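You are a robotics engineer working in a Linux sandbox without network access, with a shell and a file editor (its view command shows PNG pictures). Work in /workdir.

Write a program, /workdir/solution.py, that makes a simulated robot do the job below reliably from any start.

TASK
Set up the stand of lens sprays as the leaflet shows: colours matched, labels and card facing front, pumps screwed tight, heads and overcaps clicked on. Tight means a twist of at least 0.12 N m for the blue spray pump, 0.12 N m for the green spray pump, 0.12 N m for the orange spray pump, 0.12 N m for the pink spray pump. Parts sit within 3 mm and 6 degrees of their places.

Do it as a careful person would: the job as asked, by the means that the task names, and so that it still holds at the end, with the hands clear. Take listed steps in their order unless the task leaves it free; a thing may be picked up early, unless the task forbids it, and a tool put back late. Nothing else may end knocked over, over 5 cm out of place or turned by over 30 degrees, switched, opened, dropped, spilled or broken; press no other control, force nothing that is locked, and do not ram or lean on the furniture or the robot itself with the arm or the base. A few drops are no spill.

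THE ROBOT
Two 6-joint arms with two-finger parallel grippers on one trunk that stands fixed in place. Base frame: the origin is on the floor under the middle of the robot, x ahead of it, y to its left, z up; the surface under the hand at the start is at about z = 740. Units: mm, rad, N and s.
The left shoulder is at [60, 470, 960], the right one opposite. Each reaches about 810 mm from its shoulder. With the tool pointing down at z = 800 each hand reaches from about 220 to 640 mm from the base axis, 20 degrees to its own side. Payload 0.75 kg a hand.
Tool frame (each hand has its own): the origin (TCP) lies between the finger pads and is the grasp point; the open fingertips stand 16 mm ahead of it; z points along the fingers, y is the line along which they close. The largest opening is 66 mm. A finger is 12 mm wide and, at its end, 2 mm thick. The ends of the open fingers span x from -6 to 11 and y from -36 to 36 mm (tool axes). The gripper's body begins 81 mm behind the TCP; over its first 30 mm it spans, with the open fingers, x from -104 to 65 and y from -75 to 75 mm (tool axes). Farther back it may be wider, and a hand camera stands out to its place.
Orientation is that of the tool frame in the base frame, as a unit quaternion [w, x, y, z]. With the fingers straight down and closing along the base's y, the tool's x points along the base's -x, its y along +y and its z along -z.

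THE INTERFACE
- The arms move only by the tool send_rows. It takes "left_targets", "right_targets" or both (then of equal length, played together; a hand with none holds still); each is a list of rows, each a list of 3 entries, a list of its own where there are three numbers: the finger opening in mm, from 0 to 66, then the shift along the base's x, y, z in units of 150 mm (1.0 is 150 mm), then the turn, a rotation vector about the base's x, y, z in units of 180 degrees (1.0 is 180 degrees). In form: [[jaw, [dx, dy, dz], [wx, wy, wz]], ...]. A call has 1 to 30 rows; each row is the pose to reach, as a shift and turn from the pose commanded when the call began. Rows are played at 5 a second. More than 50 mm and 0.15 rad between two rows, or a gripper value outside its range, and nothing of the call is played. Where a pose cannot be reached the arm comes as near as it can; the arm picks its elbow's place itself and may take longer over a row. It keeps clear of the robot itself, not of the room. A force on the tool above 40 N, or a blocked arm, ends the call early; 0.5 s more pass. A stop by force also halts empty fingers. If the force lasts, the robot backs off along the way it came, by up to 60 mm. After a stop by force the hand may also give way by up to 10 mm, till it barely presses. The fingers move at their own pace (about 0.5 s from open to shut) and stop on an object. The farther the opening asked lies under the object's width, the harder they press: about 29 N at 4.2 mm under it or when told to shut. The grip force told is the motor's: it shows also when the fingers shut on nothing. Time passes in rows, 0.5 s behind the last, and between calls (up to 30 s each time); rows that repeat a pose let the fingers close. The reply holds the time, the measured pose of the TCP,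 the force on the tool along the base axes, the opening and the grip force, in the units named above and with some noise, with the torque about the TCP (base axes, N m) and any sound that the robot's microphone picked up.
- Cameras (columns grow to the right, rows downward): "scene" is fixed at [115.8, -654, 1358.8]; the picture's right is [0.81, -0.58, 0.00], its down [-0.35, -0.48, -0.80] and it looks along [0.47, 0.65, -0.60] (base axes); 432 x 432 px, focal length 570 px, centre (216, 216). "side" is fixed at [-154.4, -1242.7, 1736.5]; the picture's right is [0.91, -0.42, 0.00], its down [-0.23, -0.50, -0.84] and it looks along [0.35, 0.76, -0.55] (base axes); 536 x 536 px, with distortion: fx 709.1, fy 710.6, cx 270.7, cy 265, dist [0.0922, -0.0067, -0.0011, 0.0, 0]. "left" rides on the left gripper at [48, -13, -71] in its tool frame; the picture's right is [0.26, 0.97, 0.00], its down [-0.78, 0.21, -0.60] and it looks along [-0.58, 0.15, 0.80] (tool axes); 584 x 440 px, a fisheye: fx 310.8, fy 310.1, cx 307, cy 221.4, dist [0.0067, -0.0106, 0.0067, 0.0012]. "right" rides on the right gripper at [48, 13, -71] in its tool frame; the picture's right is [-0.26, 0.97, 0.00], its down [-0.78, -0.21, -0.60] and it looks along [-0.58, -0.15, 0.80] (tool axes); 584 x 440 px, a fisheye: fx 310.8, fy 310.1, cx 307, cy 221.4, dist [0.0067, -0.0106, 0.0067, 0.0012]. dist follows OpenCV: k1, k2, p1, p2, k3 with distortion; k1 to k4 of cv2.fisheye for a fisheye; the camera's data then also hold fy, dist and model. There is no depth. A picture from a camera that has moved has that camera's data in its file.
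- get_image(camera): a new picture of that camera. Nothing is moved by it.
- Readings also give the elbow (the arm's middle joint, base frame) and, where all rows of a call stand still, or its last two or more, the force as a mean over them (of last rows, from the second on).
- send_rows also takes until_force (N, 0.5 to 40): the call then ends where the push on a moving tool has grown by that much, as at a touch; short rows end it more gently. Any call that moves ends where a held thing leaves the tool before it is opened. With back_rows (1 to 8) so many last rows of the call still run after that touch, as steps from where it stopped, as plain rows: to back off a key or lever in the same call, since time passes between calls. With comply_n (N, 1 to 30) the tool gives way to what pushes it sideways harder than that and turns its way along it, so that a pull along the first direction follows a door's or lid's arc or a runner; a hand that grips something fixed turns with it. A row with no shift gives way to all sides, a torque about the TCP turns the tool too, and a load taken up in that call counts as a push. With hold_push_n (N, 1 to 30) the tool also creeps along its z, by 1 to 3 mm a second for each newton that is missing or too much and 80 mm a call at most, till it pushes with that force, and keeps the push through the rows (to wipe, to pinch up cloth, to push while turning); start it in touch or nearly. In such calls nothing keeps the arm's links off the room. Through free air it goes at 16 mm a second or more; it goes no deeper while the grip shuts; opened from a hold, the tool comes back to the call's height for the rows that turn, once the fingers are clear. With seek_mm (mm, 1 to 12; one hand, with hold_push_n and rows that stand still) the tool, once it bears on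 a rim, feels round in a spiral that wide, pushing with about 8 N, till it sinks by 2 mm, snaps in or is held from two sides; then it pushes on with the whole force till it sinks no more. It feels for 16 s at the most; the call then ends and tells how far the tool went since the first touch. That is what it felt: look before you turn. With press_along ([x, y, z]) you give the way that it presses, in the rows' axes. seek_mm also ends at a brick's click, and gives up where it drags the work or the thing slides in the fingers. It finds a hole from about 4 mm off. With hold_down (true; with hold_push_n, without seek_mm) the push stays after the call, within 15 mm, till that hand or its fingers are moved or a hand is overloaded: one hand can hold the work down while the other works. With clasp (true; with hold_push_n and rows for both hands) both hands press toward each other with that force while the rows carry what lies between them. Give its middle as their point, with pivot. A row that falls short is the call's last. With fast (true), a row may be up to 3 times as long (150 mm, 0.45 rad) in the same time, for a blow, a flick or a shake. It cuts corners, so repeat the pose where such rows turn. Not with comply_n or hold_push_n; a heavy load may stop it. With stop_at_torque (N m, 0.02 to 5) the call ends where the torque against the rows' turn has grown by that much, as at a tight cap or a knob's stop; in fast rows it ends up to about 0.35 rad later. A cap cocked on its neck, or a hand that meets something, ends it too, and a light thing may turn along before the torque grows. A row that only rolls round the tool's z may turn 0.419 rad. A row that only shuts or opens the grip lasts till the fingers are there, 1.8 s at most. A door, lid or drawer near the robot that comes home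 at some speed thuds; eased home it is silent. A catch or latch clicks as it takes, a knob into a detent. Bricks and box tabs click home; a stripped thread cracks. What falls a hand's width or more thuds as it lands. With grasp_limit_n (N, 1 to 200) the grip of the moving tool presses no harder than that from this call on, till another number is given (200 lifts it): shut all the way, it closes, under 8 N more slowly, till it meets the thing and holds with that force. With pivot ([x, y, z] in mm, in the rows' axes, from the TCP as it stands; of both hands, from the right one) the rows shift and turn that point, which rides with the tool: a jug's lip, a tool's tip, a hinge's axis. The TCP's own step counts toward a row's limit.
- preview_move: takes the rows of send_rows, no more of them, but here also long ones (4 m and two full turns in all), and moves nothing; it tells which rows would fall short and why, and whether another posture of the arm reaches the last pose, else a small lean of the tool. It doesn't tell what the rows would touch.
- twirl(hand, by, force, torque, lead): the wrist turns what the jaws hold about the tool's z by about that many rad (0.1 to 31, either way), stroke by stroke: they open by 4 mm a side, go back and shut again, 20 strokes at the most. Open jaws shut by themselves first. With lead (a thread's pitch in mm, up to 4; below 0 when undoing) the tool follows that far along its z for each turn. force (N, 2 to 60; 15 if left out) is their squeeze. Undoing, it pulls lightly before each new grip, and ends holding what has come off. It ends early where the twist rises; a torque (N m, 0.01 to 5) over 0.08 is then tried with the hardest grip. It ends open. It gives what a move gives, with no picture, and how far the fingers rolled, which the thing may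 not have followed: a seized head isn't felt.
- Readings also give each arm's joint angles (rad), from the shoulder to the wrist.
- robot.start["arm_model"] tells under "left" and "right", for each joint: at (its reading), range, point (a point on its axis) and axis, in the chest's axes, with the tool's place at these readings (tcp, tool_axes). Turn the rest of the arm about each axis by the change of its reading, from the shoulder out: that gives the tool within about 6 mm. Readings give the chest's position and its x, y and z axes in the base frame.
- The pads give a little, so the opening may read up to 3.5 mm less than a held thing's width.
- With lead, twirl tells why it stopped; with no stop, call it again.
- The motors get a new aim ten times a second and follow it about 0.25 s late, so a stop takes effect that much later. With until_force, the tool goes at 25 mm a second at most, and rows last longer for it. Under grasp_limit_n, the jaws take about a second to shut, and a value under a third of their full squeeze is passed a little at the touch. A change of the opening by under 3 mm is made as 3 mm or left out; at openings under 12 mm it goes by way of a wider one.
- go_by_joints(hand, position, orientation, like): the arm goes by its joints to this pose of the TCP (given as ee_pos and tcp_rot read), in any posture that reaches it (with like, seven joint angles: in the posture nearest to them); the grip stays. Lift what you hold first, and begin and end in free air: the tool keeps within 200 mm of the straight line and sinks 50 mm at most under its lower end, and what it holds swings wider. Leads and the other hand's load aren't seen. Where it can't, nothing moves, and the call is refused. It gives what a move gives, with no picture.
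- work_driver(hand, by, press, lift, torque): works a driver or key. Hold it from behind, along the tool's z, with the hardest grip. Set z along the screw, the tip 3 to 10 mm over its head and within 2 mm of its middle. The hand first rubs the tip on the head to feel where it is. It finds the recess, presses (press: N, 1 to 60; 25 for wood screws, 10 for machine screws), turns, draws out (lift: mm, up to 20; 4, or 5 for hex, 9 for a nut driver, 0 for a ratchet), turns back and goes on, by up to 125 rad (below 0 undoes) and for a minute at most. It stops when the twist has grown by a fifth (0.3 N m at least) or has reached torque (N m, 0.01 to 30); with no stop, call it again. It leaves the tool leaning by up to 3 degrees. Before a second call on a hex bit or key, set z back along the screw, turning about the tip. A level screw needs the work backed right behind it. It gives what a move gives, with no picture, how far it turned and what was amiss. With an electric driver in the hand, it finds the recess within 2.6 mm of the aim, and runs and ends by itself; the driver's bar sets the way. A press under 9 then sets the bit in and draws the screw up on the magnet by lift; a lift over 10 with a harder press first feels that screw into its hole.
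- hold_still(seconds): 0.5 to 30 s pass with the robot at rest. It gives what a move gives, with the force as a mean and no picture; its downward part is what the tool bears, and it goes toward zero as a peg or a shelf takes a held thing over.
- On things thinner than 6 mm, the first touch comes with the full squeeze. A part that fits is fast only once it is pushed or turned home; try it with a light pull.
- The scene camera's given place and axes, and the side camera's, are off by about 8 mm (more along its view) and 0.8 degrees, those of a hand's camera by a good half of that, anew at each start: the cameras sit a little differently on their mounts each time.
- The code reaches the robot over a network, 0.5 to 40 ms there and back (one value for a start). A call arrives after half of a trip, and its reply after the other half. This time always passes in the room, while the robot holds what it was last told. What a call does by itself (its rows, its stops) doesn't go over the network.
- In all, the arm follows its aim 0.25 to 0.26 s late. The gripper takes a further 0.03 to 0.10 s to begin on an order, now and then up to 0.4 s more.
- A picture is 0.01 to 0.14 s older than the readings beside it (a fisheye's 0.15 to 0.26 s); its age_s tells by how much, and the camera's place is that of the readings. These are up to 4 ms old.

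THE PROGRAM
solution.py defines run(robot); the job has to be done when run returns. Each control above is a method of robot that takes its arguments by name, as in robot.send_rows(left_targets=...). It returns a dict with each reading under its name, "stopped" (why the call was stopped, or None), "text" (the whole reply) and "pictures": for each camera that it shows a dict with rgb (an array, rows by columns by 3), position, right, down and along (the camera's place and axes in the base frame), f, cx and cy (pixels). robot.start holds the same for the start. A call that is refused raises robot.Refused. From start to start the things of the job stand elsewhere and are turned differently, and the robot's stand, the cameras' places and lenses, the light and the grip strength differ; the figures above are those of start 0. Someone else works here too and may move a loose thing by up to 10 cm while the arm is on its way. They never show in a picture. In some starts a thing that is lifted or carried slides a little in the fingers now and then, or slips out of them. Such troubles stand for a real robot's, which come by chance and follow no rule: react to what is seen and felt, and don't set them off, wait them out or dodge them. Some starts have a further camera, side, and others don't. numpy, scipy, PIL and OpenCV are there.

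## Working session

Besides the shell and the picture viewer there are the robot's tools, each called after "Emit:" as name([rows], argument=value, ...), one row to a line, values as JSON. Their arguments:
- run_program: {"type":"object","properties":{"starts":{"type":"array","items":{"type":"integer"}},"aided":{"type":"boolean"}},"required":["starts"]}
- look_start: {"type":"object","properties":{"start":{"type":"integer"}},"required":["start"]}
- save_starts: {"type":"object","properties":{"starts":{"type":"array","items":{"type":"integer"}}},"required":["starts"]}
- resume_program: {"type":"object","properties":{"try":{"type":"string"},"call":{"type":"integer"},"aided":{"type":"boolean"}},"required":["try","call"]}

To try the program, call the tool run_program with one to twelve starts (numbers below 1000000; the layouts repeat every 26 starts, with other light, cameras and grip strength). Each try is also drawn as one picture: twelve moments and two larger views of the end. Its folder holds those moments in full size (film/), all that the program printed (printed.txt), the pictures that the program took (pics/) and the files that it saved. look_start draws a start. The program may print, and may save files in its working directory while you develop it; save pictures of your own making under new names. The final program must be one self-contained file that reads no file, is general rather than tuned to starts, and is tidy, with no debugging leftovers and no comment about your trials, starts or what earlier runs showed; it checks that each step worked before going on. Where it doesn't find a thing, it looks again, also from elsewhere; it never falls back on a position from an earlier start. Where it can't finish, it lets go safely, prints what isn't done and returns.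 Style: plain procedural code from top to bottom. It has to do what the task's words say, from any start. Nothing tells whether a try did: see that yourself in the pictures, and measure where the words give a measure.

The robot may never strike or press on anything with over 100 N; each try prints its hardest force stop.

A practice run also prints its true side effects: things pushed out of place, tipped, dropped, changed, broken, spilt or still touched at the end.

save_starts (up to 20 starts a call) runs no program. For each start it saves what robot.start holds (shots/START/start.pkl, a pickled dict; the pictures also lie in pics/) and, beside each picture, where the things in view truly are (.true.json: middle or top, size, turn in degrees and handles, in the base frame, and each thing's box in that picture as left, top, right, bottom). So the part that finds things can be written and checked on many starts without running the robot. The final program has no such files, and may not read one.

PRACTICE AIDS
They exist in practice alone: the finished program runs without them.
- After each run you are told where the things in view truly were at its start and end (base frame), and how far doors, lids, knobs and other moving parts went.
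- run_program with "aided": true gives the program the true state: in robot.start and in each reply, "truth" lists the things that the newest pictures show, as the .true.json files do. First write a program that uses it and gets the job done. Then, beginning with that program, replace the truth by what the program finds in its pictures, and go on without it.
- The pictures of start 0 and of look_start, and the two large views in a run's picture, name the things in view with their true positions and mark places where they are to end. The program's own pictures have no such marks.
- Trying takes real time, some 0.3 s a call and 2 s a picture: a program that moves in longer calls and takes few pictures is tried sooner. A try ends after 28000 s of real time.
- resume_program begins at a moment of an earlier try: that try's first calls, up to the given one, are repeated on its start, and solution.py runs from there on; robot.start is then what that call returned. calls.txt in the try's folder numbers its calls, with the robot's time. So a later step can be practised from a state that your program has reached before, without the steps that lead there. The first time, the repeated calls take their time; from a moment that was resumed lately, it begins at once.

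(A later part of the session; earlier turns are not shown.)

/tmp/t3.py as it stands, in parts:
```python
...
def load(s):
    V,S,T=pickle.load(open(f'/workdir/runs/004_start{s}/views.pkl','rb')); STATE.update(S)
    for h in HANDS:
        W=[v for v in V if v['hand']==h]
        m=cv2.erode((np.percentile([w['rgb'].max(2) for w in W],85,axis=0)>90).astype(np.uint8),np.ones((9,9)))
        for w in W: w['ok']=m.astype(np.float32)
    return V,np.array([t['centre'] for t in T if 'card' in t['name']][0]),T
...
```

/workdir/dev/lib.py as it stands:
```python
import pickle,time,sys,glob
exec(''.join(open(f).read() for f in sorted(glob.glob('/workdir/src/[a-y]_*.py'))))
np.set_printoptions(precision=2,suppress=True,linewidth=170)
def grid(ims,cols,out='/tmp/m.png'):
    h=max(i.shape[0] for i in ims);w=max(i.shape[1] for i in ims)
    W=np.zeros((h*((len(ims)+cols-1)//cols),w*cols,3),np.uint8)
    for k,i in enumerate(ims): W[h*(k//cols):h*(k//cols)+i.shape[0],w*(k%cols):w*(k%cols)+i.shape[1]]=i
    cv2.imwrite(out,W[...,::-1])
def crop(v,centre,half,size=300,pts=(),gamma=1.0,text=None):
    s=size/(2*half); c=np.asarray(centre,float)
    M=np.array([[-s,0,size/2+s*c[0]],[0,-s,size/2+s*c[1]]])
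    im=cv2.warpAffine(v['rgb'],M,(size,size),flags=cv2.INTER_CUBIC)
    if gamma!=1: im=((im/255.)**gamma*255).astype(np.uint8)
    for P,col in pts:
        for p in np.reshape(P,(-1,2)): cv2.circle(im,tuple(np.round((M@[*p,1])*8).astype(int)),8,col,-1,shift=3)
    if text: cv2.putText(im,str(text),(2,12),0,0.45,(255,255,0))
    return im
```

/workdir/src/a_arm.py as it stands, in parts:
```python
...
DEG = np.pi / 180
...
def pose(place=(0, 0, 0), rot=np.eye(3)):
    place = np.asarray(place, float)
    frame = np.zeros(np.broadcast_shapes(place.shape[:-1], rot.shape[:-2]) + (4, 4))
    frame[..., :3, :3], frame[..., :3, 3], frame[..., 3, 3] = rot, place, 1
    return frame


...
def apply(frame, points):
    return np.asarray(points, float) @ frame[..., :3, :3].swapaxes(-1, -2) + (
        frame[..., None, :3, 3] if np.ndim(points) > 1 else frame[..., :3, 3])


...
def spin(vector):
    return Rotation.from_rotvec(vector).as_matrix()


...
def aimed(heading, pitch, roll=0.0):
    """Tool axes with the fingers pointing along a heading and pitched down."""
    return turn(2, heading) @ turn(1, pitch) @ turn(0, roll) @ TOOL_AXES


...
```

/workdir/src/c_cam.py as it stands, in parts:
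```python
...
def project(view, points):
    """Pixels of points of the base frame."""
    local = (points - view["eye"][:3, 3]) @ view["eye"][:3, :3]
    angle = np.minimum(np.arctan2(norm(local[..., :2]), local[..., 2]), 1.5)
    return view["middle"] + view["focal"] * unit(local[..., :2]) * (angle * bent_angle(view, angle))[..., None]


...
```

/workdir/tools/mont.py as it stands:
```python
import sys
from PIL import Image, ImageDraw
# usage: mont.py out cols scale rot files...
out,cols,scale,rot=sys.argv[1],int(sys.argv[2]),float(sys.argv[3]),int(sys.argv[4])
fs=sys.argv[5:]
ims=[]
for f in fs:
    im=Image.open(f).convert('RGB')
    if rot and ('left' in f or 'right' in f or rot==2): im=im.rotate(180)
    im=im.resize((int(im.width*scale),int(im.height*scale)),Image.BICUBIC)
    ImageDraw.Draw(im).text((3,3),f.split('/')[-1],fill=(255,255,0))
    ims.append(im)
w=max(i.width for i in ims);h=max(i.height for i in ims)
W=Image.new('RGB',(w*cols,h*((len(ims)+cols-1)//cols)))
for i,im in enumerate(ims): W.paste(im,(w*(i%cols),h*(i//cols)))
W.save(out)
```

View /tmp/m.png

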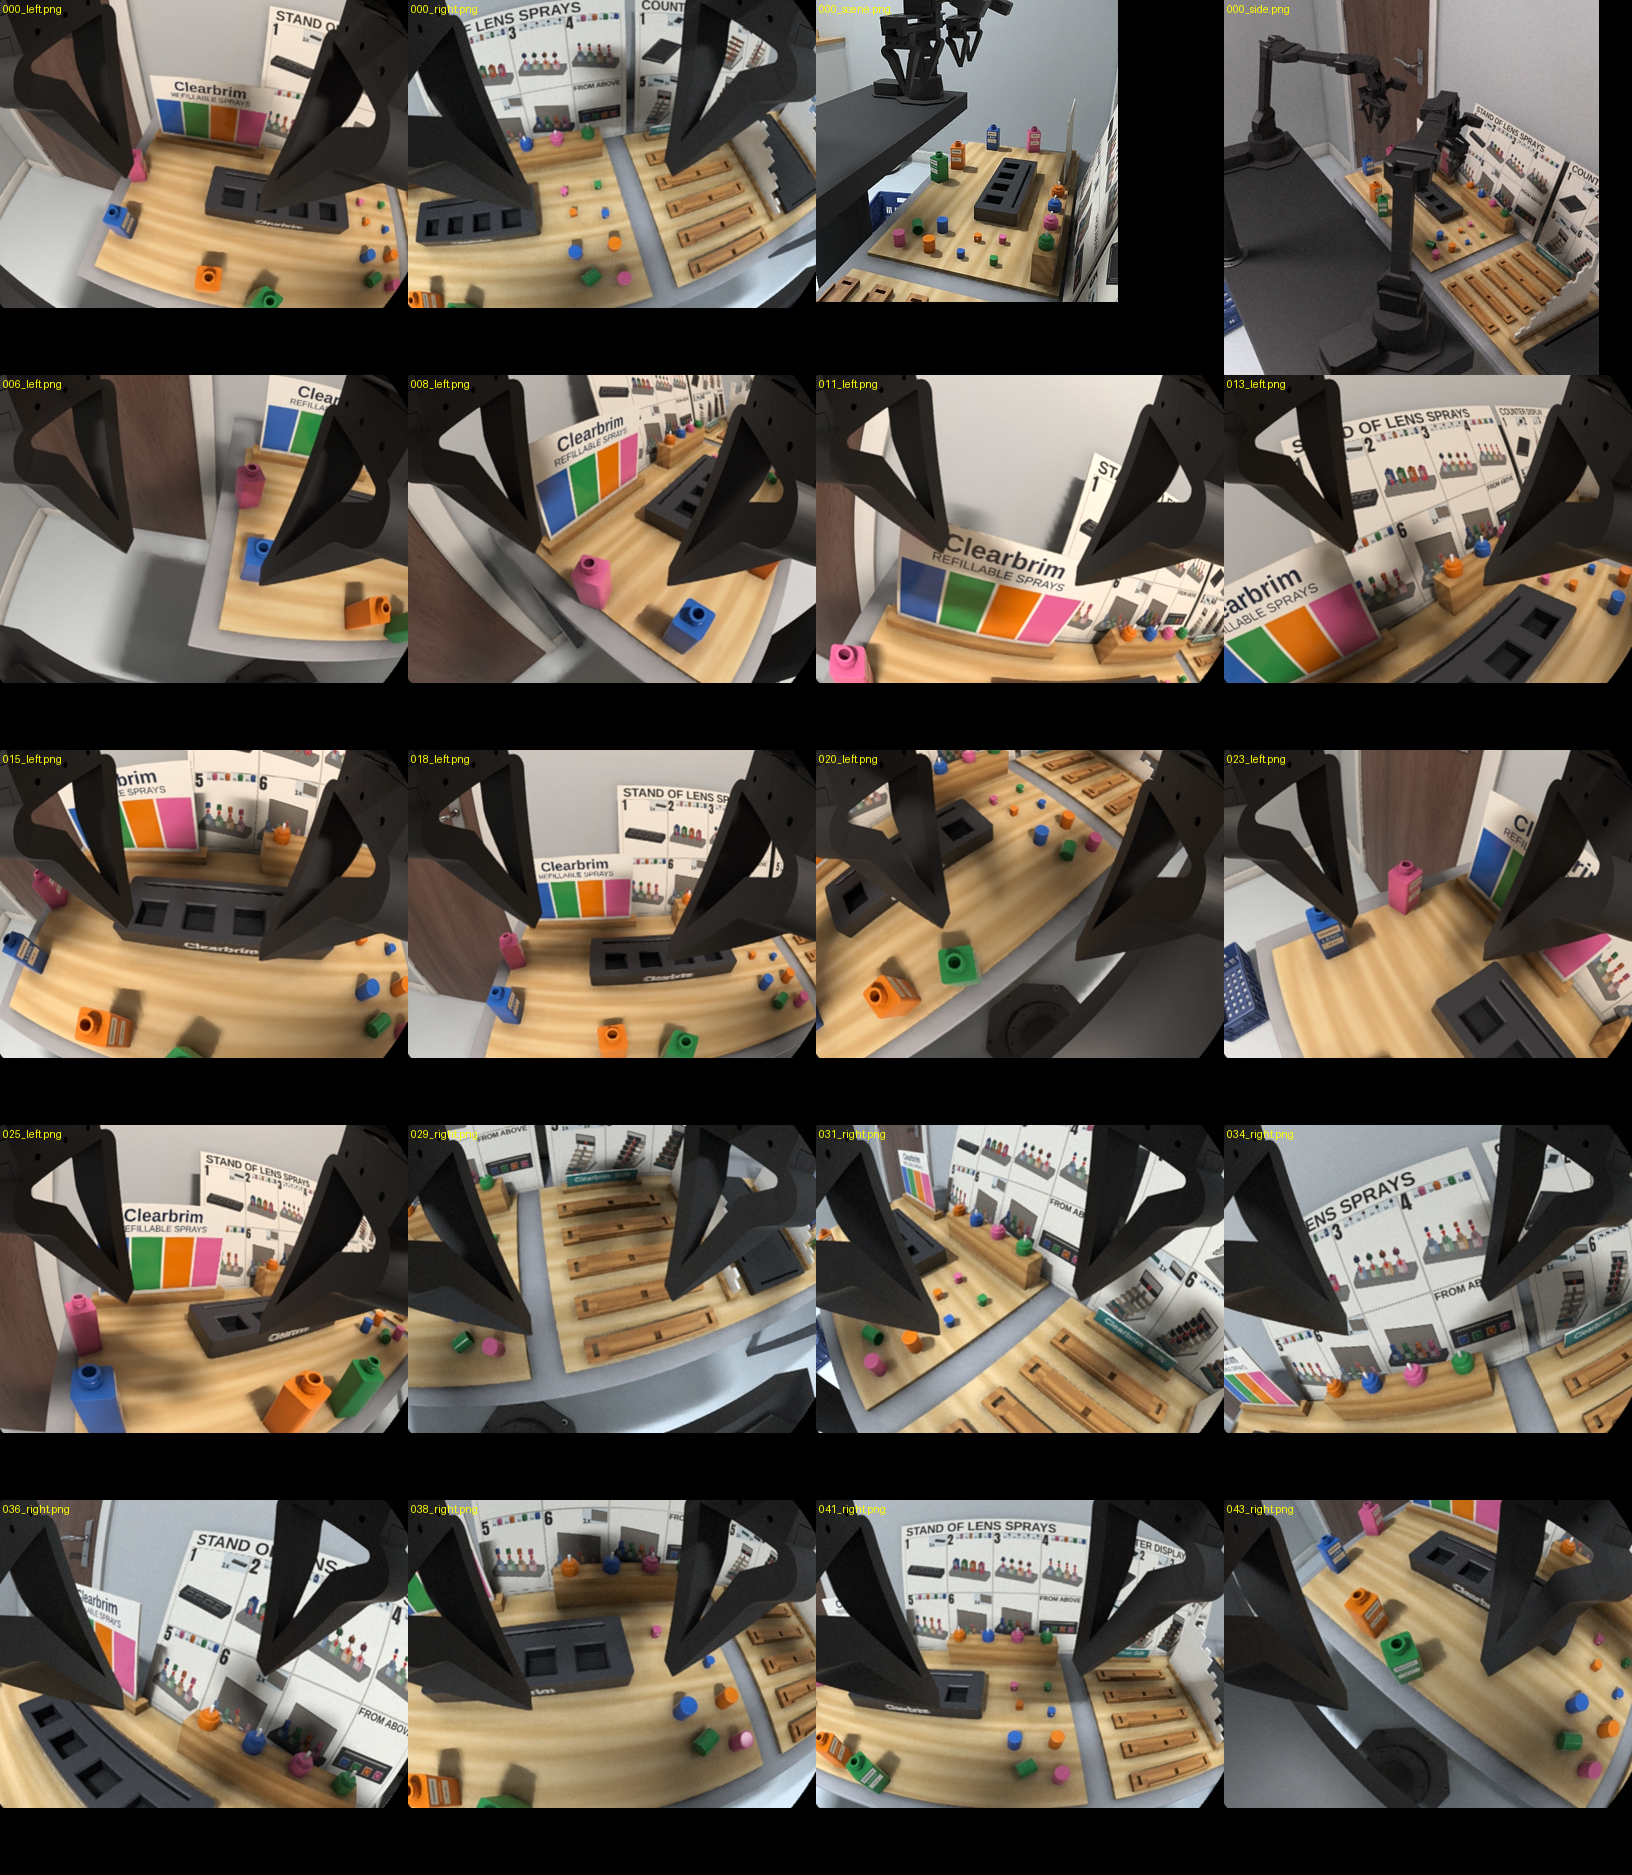

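```bash
cd /workdir && python3 tools/mont.py /tmp/m.png 3 1.0 1 runs/006_start2/pics/{237,239,242,244,246,248,250,252}_left.png runs/006_start2/pics/268_right.png; cat runs/006_start2/printed.txt | head -70; cat runs/006_start2/pics/237_left.json
```

```text
left [ 0.47 -0.09  2.06  0.08  1.33  0.45] 0.6865028093653769
  err [-0.6  0.2  1.9] [ 0.37  3.62  2.51 -0.62 -7.97  3.36]
left [ 0.32  0.05  1.93  0.06  0.99 -0.75] 0.7427621423135501
  err [-1.2 -1.2 -3.9] [-4.03 -2.49 -2.11 -0.24 -3.24 -2.53]
left [0.52 0.17 1.78 0.09 0.58 0.29] 0.3315811973280606
  err [0.9 1.5 0.9] [ 0.05  0.06 -0.87 -0.61 -4.65 -3.14]
left [ 0.89  0.54  1.28 -0.38  0.92  0.18] 0.660888770804515
  err [-0.8 -2.4  1.3] [-1.7   1.18 -1.2  -5.17  1.5   4.3 ]
left [0.94 0.79 0.82 0.04 1.61 0.86] 0.3818899371350121
  err [2.2 1.8 0.1] [ 1.13  2.79 -5.32  0.49  4.26  1.98]
left [ 1.09  0.11  1.62 -0.25  1.31  0.88] 0.7864005596064578
  err [ 0.2 -0.7  2.1] [-0.15  0.37  5.31  0.45 -5.14 -2.59]
left [1.08 0.76 0.86 0.19 1.7  0.13] 0.39818751527473717
  err [-2.1  0.3 -0.4] [-2.72  2.57 -0.92 -2.32 -5.35 -3.12]
left [ 0.75  0.35  1.58 -0.06  1.15  1.55] 0.8538796106225159
  err [0.9 0.  0.1] [-0.23  1.7   0.42 -6.83 -3.62  4.74]
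left [ 0.8  -0.09  2.35 -0.36  0.4   0.58] 0.14710192302252056
  err [1.  0.5 1.2] [-0.31  4.73  2.92  0.75 -6.51 -1.5 ]
right [ 0.38 -0.13  2.11  0.07  1.33  0.36] 0.6434694412186821
  err [-1.8 -2.7 -2. ] [ 2.96 -1.66 -8.85  0.57  5.37  2.65]
right [ 0.24  0.02  1.96  0.08  0.99 -0.85] 0.7414721486230423
  err [0.4 1.8 1.6] [-0.99 -2.92 -1.8  -2.61 -3.17  1.09]
right [0.45 0.13 1.84 0.17 0.57 0.17] 0.3239260736256001
  err [ 2.  -1.1  0.2] [ 1.61 -5.01  4.12  0.57 -7.24 -2.99]
right [ 0.85  0.46  1.41 -0.37  0.86  0.16] 0.605192783612666
  err [-1.1  2.9  3.8] [-2.25  1.27  3.09  0.41  0.01  3.42]
right [0.91 0.67 1.03 0.03 1.52 0.82] 0.5314217664863297
  err [ 2.6 -2.2 -0.7] [ 2.37 -0.14  4.5   3.38 -2.54  3.75]
right [ 1.05  0.02  1.73 -0.25  1.28  0.85] 0.8178950575900352
  err [-0.4 -0.3 -2.6] [ 2.92 -3.85  0.3  -0.72 -1.47 -1.78]
right [1.05 0.63 1.08 0.18 1.61 0.08] 0.48853243223509635
  err [-2.1 -0.3  0.8] [ -0.85   7.37 -15.9    2.07  11.04  -5.21]
right [ 0.69  0.29  1.67 -0.06  1.12  1.5 ] 0.8663446585720596
  err [1.2 1.7 0.3] [-2.85 -0.44 -1.85  2.75  0.36 -0.28]
right [ 0.72 -0.15  2.42 -0.27  0.37  0.42] 0.12039708740622151
  err [ 2.  -2.   1.4] [ 5.4   4.74 -1.12 -1.3  -3.23  4.54]
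cal 3.102224588394165 {'left': array([ 0.02,  0.  , -0.01, -0.06,  0.01,  0.02]), 'right': array([ 0.  , -0.  , -0.  ,  0.01, -0.01, -0.02])} {'left': array([ 2.06, -0.5 , -8.41, -0.  , -0.01, -0.  ]), 'right': array([-0.43,  0.45, -1.81,  0.01, -0.  , -0.  ])}
settle [ 0.95 -0.26  0.99] 7.4 [ 0.48 -0.35  0.16]
settle [0.06 0.24 0.01] 2.3 [ 0.66 -0.22  0.48]
settle [-0.37 -0.12 -0.59] 5.4 [ 0.79 -0.17  0.76]
settle [0.21 0.23 0.11] 2.1 [ 1.13 -0.22  0.03]
settle [-0.23 -0.46 -1.  ] 7.3 [ 0.95 -0.35  0.38]
settle [ 0.1  -0.78  0.54] 7.1 [ 1.44 -0.97  0.68]
settle [0.84 0.75 1.09] 7.2 [ 2.36 -1.43  0.16]
settle [-1.07 -0.59 -1.25] 7.9 [-0.5   0.34 -0.14]
settle [-0.08 -0.07  0.49] 0.7 [-0.16 -0.31  0.  ]
settle [-0.09 -0.16 -0.27] 1.6 [ 0.37 -0.91  0.05]
settle [-0.09 -0.09 -0.28] 3.8 [ 0.12 -0.96  0.38]
settle [ 0.02  0.06 -0.6 ] 0.7 [-0.29 -1.09  0.03]
settle [-0.09  0.08  0.52] 4.3 [-0.12 -1.49 -0.1 ]
settle [ 0.16 -0.18  0.41] 6.4 [-0.26 -1.14  0.14]
settle [-0.25 -0.28 -0.55] 2.8 [ 0.35 -1.37  0.04]
settle [ 0.26  0.75 -0.43] 7.2 [ 0.58 -1.71  0.09]
settle [0.57 0.71 2.71] 7.8 [ 0.68 -0.8  -0.12]
settle [-0.05 -0.35  0.28] 3.5 [ 0.22 -0.75 -0.24]
settle [-0.24 -0.04  0.49] 1.4 [ 0.36 -0.84 -0.09]
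settle [-0.53 -0.53 -0.51] 7.2 [ 0.52 -1.22 -0.3 ]
settle [-0.55 -0.2  -0.61] 7.2 [ 0.64 -1.26 -0.42]
settle [ 0.39 -0.04  0.2 ] 0.9 [ 0.61 -1.24 -0.24]
settle [-0.15 -0.91  0.32] 7.7 [ 1.1  -0.91  0.03]
settle [0.45 0.08 1.85] 7.2 [ 1.76 -1.33  0.3 ]
touch [ 0.83  2.7  -2.87] [479.24  25.92 787.03]
0 [-3.03, -3.07, 6.02] [-0.07, 0.11, -0.06] [0.08 0.12 0.  ] [-2.  0.  0.  7.  0. -4.] [-1.19 -6.59 -5.7   5.02 -2.1  -2.54] [ 0.16 -3.08 -0.83  0.05  0.13  0.06]
3 [-0.71, -0.63, 9.16] [-0.2, 0.19, -0.05] [0.21 0.25 0.03] [ 0. -2.  2.  3. -4. -2.] [-1.19  3.2  -2.49  5.32  5.39 -4.53] [ 0.04 -5.48 -2.9  -0.07 -0.61  0.03]
6 [-5.92, -7.2, 11.46] [0.12, -0.15, 0.07] [ 0.26  0.3  -0.  ] [ 0.  1. -5.  7.  5. -6.] [-1.19  7.99 -0.27  1.62  3.89 -0.52] [-0.01 -6.11 -1.66 -0.15  0.03 -0.07]
10 [1.77, 2.23, 17.58] [-0.22, 0.11, 0.0] [ 0.39  0.24 -0.08] [-2.  0. -2.  9.  0. -7.] [ 0.81 19.38 13.68  0.02  9.56  0.49] [  0.06 -11.55  -7.28  -0.31  -2.2   -0.05]
15 [-0.6, -0.9, 21.1] [0.3, -0.16, -0.01] [0.4  0.13 0.02] [-2.  0.  0.  7. -2. -7.] [ 0.81 32.36 20.37  2.53 17.39  0.51] [ -0.09 -13.77  -7.98  -0.23  -2.53   0.07]
20 [2.06, 2.02, 23.74] [0.28, -0.29, 0.08] [0.3 0.1 0. ] [0. 0. 0. 0. 0. 0.] [-1.19 45.34 29.06 10.03 25.22 -6.48] [ -0.09 -16.16 -10.26  -0.49  -3.52  -0.07]
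25 [7.2, 9.14, 29.23] [0.02, 0.04, -0.07] [ 0.35 -0.    0.01] [ 0.  0.  0. -7. -2.  5.] [ -1.19  58.33  37.76  17.54  33.05 -11.46] [  0.19 -20.67 -14.62  -0.45  -5.14   0.08]
Traceback (most recent call last):
{"position": [366.7, 160.0, 989.8], "right": [0.9309, 0.2795, -0.2352], "down": [0.2287, 0.056, 0.9719], "along": [0.2849, -0.9585, -0.0118], "f": 310.8, "cx": 307.0, "cy": 221.4, "fy": 310.1, "dist": [0.0067, -0.0106, 0.0067, 0.0012], "model": "fisheye", "age_s": 0.248}
```

View /tmp/m.png

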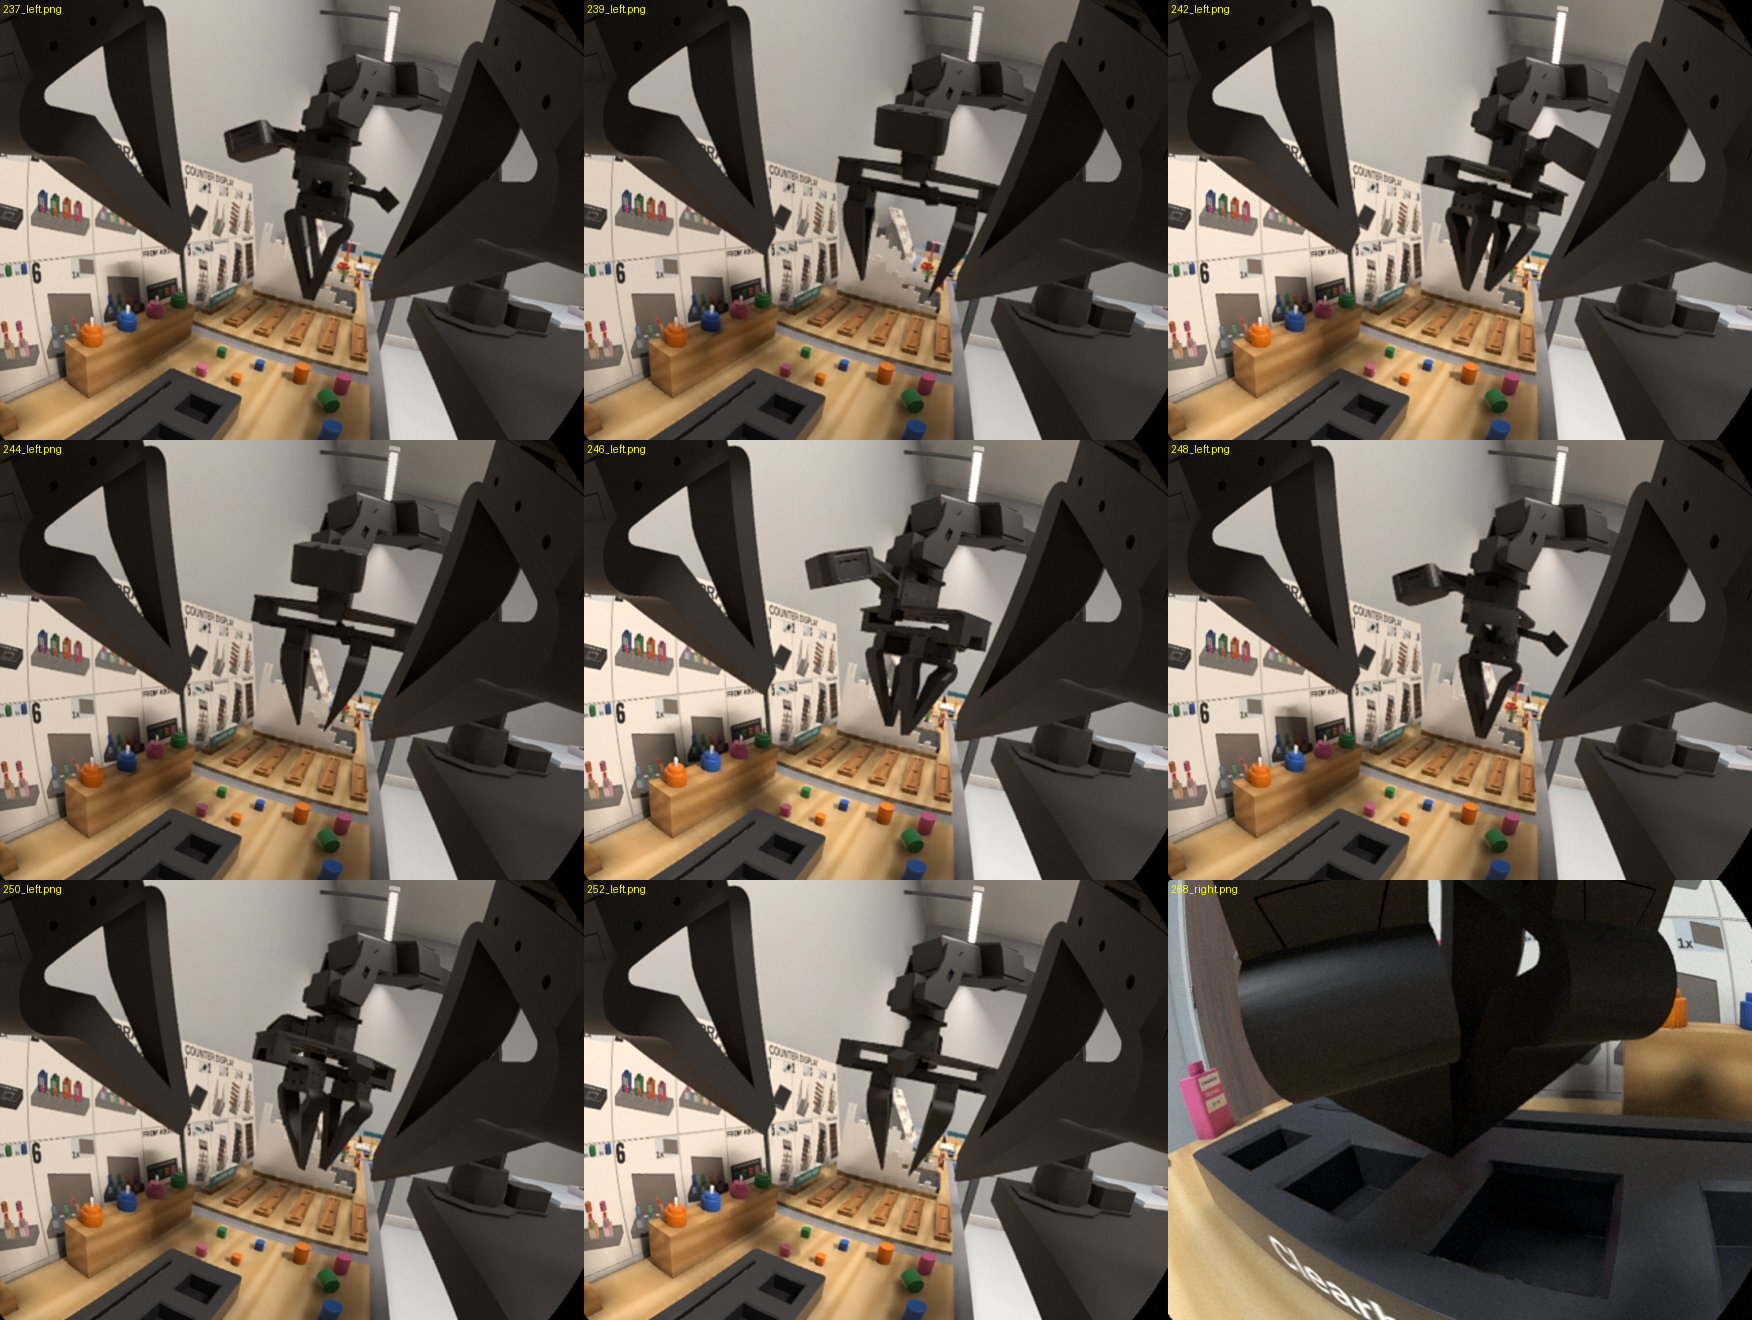

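```bash
cd /workdir && cat > /tmp/h.py <<'E'
exec(open('/workdir/dev/lib.py').read())
import json
j=json.load(open('runs/006_start2/pics/237_left.json'))
T=pose([380,70,985],aimed(-85*DEG,38*DEG))
M=np.array([[0.26,0.97,0],[-0.78,0.21,-0.6],[-0.58,0.15,0.8]]).T
u,_,vt=np.linalg.svd(M); M=u@vt
eye=T@pose(np.array([48,-13,-71.])+[2,-.5,-8.4],spin([0,-0.008,0])@M)
ims=[]
for n,a,jaw in ((237,0,66),(239,90,66),(244,90,25),(248,0,25)):
    v=dict(rgb=cv2.imread(f'runs/006_start2/pics/{n}_left.png')[...,::-1].copy(),eye=eye,focal=np.array([j['f'],j['fy']]),middle=np.array([j['cx'],j['cy']]),dist=np.array(j['dist']))
    R=pose([390,-130,930],aimed(a*DEG,90*DEG))
    # rectify to plane
    u=np.arange(-130,130,0.3); w=np.arange(-260,40,0.3)
    U,W=np.meshgrid(u,w)
    if a==0: P=np.stack([U,0*U,W],-1)
    else: P=np.stack([0*U,U,W],-1)
    px=project(v,apply(R,P.reshape(-1,3))).reshape(U.shape+(2,))
    im=cv2.remap(v['rgb'],px.astype(np.float32),None,cv2.INTER_CUBIC)
    im=((im/255.)**0.55*255).astype(np.uint8)
    for g in range(-120,130,20):
        x=int((g+130)/.3); cv2.line(im,(x,0),(x,999),(255,0,0) if g==0 else (0,160,255),1); cv2.putText(im,str(g),(x+2,12),0,0.45,(255,255,0))
    for g in range(-240,40,20):
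        x=int((g+260)/.3); cv2.line(im,(0,x),(999,x),(255,0,0) if g==0 else (0,160,255),1); cv2.putText(im,str(g),(2,x-2),0,0.45,(255,255,0))
    ims.append(im)
grid([ims[3],ims[2]],2)
E
python3 /tmp/h.py
```

```text
(no output)
```

View /tmp/m.png

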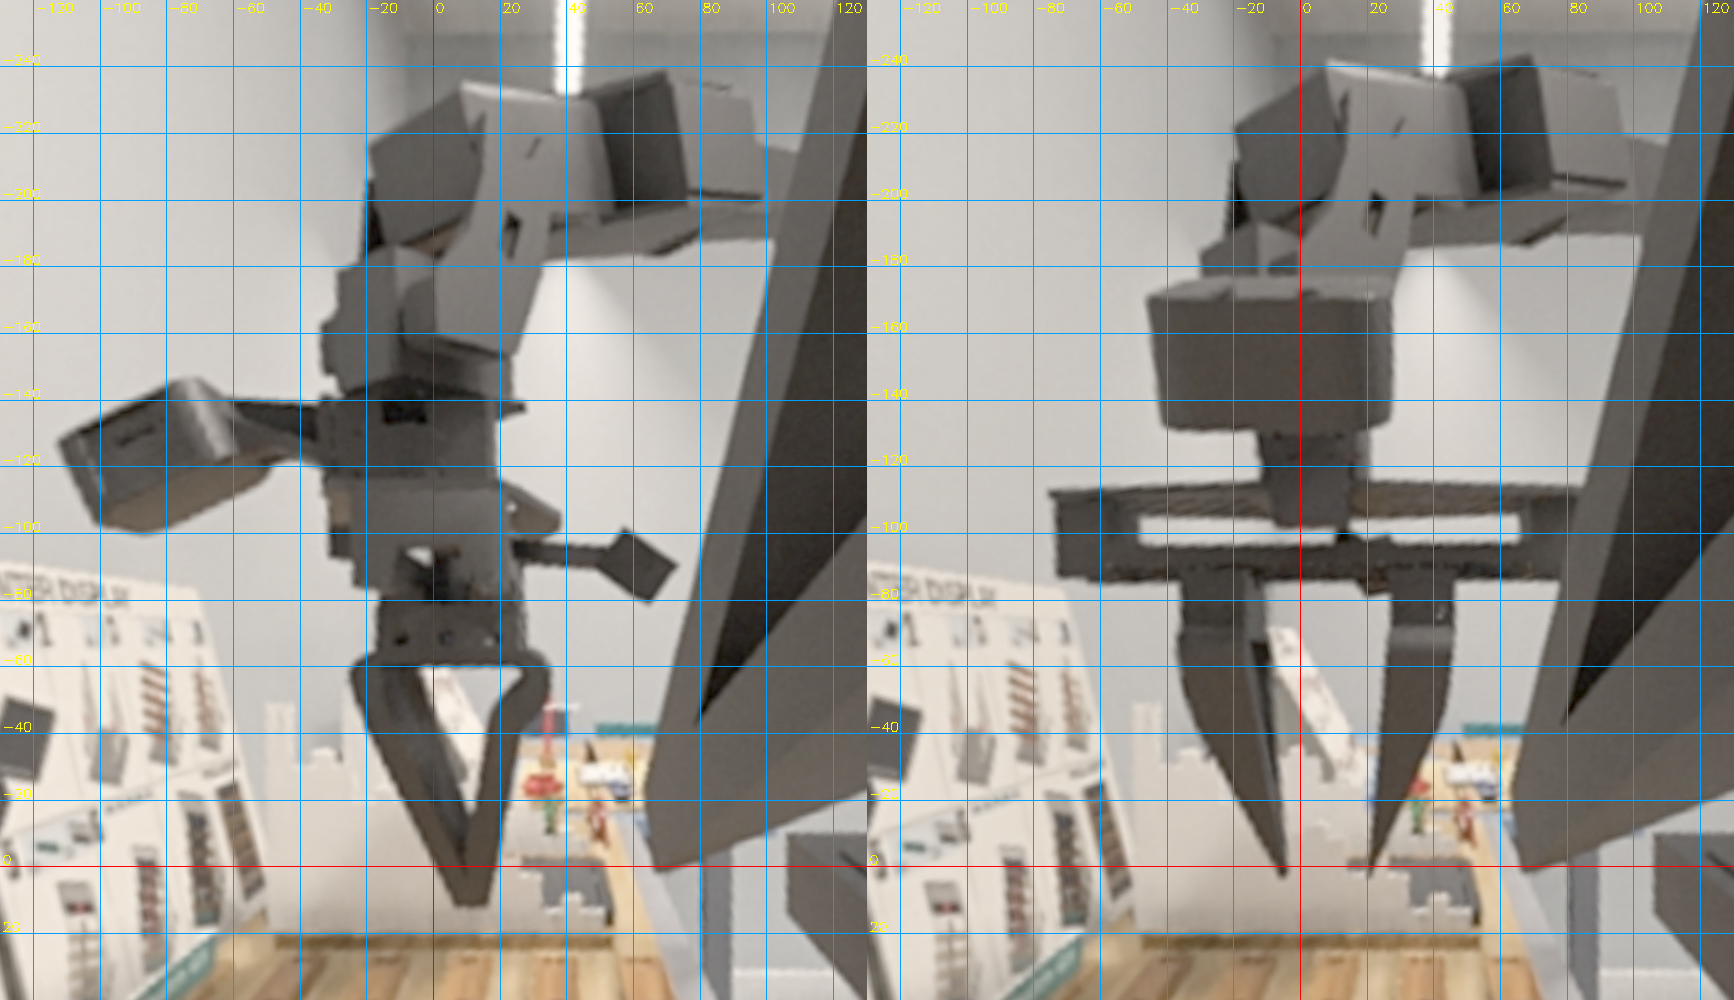

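```bash
cd /workdir && cat > /tmp/h.py <<'E'
exec(open('/workdir/dev/lib.py').read())
d=pickle.load(open('runs/004_start2/views.pkl','rb'))
print(type(d),len(d))
V=d[0] if isinstance(d,tuple) else d
print(V[0].keys()); 
if isinstance(d,tuple): print([type(x) for x in d]); print(d[1])
for i,v in enumerate(V): print(i,v['hand'],v['eye'][:3,3],v['eye'][:3,2]) if i%4==0 else 0
E
python3 /tmp/h.py; cat dev/e2.py | head -30; python3 -c "
import cv2,scipy,numpy;print(cv2.__version__,scipy.__version__,numpy.__version__)"
```

```text
<class 'tuple'> 3
dict_keys(['hand', 'rgb', 'q', 'slip', 'mount', 'focal', 'middle', 'dist', 'jaw', 'tool', 'eye'])
[<class 'list'>, <class 'dict'>, <class 'list'>]
{'offset': {'left': array([ 0.02,  0.  , -0.  , -0.06, -0.  ,  0.02]), 'right': array([ 0.  ,  0.  , -0.  ,  0.01, -0.01, -0.02])}, 'mount': {'left': array([ 2.11,  0.15, -3.9 , -0.  , -0.  , -0.  ]), 'right': array([-0.59,  0.43, -0.16,  0.01,  0.  , -0.  ])}}
0 left [264.34 190.4  964.94] [ 0.86 -0.18 -0.48]
4 left [ 183.49  131.02 1019.5 ] [ 0.89 -0.28 -0.35]
8 left [ 355.09   31.36 1056.76] [ 0.76 -0.15 -0.64]
12 left [273.81  88.23 990.11] [ 0.78  0.06 -0.62]
16 left [ 368.84   87.4  1044.97] [ 0.58 -0.22 -0.78]
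20 left [235.19  56.2  944.29] [ 0.94 -0.18 -0.28]
24 left [ 215.03  -20.39 1020.  ] [ 0.85 -0.04 -0.52]
28 left [ 339.01  140.9  1009.6 ] [ 0.53 -0.27 -0.8 ]
32 right [ 300.01 -151.28 1025.11] [ 0.86 -0.08 -0.51]
36 right [215.76 -74.69 998.24] [ 0.84 -0.29 -0.46]
40 right [ 162.39 -215.69  989.5 ] [ 0.83 -0.01 -0.56]
44 right [ 198.41  -73.79 1027.06] [ 0.71 -0.16 -0.69]
48 right [ 327.4   -36.18 1052.61] [ 0.72 -0.24 -0.65]
52 right [ 243.27 -257.45 1040.76] [ 0.73 -0.01 -0.68]
56 right [243.02 -14.24 972.25] [ 0.44 -0.43 -0.79]
def quat(R): return [float(v) for v in np.roll(Rot.from_matrix(R).as_quat(),1)]
def run(robot):
    np.set_printoptions(precision=1,suppress=True,linewidth=170)
    h='right'
    p0=np.array([520,-60,900.]);R0=ori(35,50)
    r=robot.go_by_joints(hand='left',position=[300,380,1000],orientation=quat(ori(0,90)))
    r=robot.go_by_joints(hand=h,position=list(p0),orientation=quat(R0))
    q0=ik(h,p0,R0); cum=np.zeros(3); log=[]
    def show(tag,r):
        log.append((tag,cum.copy(),r))
        print(tag,cum,np.array(r[h+'_ee_pos'])-p0,((joints(r,h)-q0)*1000).round().astype(int),np.array(r.get(h+'_mean force',r[h+'_wrist_force'])),r['clock'],r['stopped'])
    show('gbj',r); print(r['text'])
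    def step(d,hold=0,n=1,tag='',**kw):
        d=np.array(d,float); cum[:]+=d
        show(tag,robot.send_rows(right_targets=[[66,list(d*(i+1)/n/150),[0,0,0]] for i in range(n)]+[[66,list(d/150),[0,0,0]]]*hold,**kw))
    for i in range(3): show('hold',robot.hold_still(seconds=1))
    for i in range(6): step([0,0,0],tag='zero')
    for i in range(4): step([0,0,0],hold=8,tag='zero8')
    for i in range(12): step([0,0.5,0],tag='y')
    for i in range(3): show('hold',robot.hold_still(seconds=0.5))
    for i in range(8): step([0,-0.5,0],hold=4,tag='y4')
    for i in range(12): step([0,0,-2],tag='z')
    for i in range(4): step([0,0,-4],n=8,tag='zslow')
    for i in range(4): step([0,0,10],n=2,until_force=20,tag='uf')
    for i in range(3):
        r=robot.go_by_joints(hand=h,position=list(p0),orientation=quat(R0)); cum[:]=0; show('gbj',r)
    print(robot.preview_move(right_targets=[[66,[1,0,0],[0,0,0]]]))
4.12.0 1.16.1 2.3.5
```

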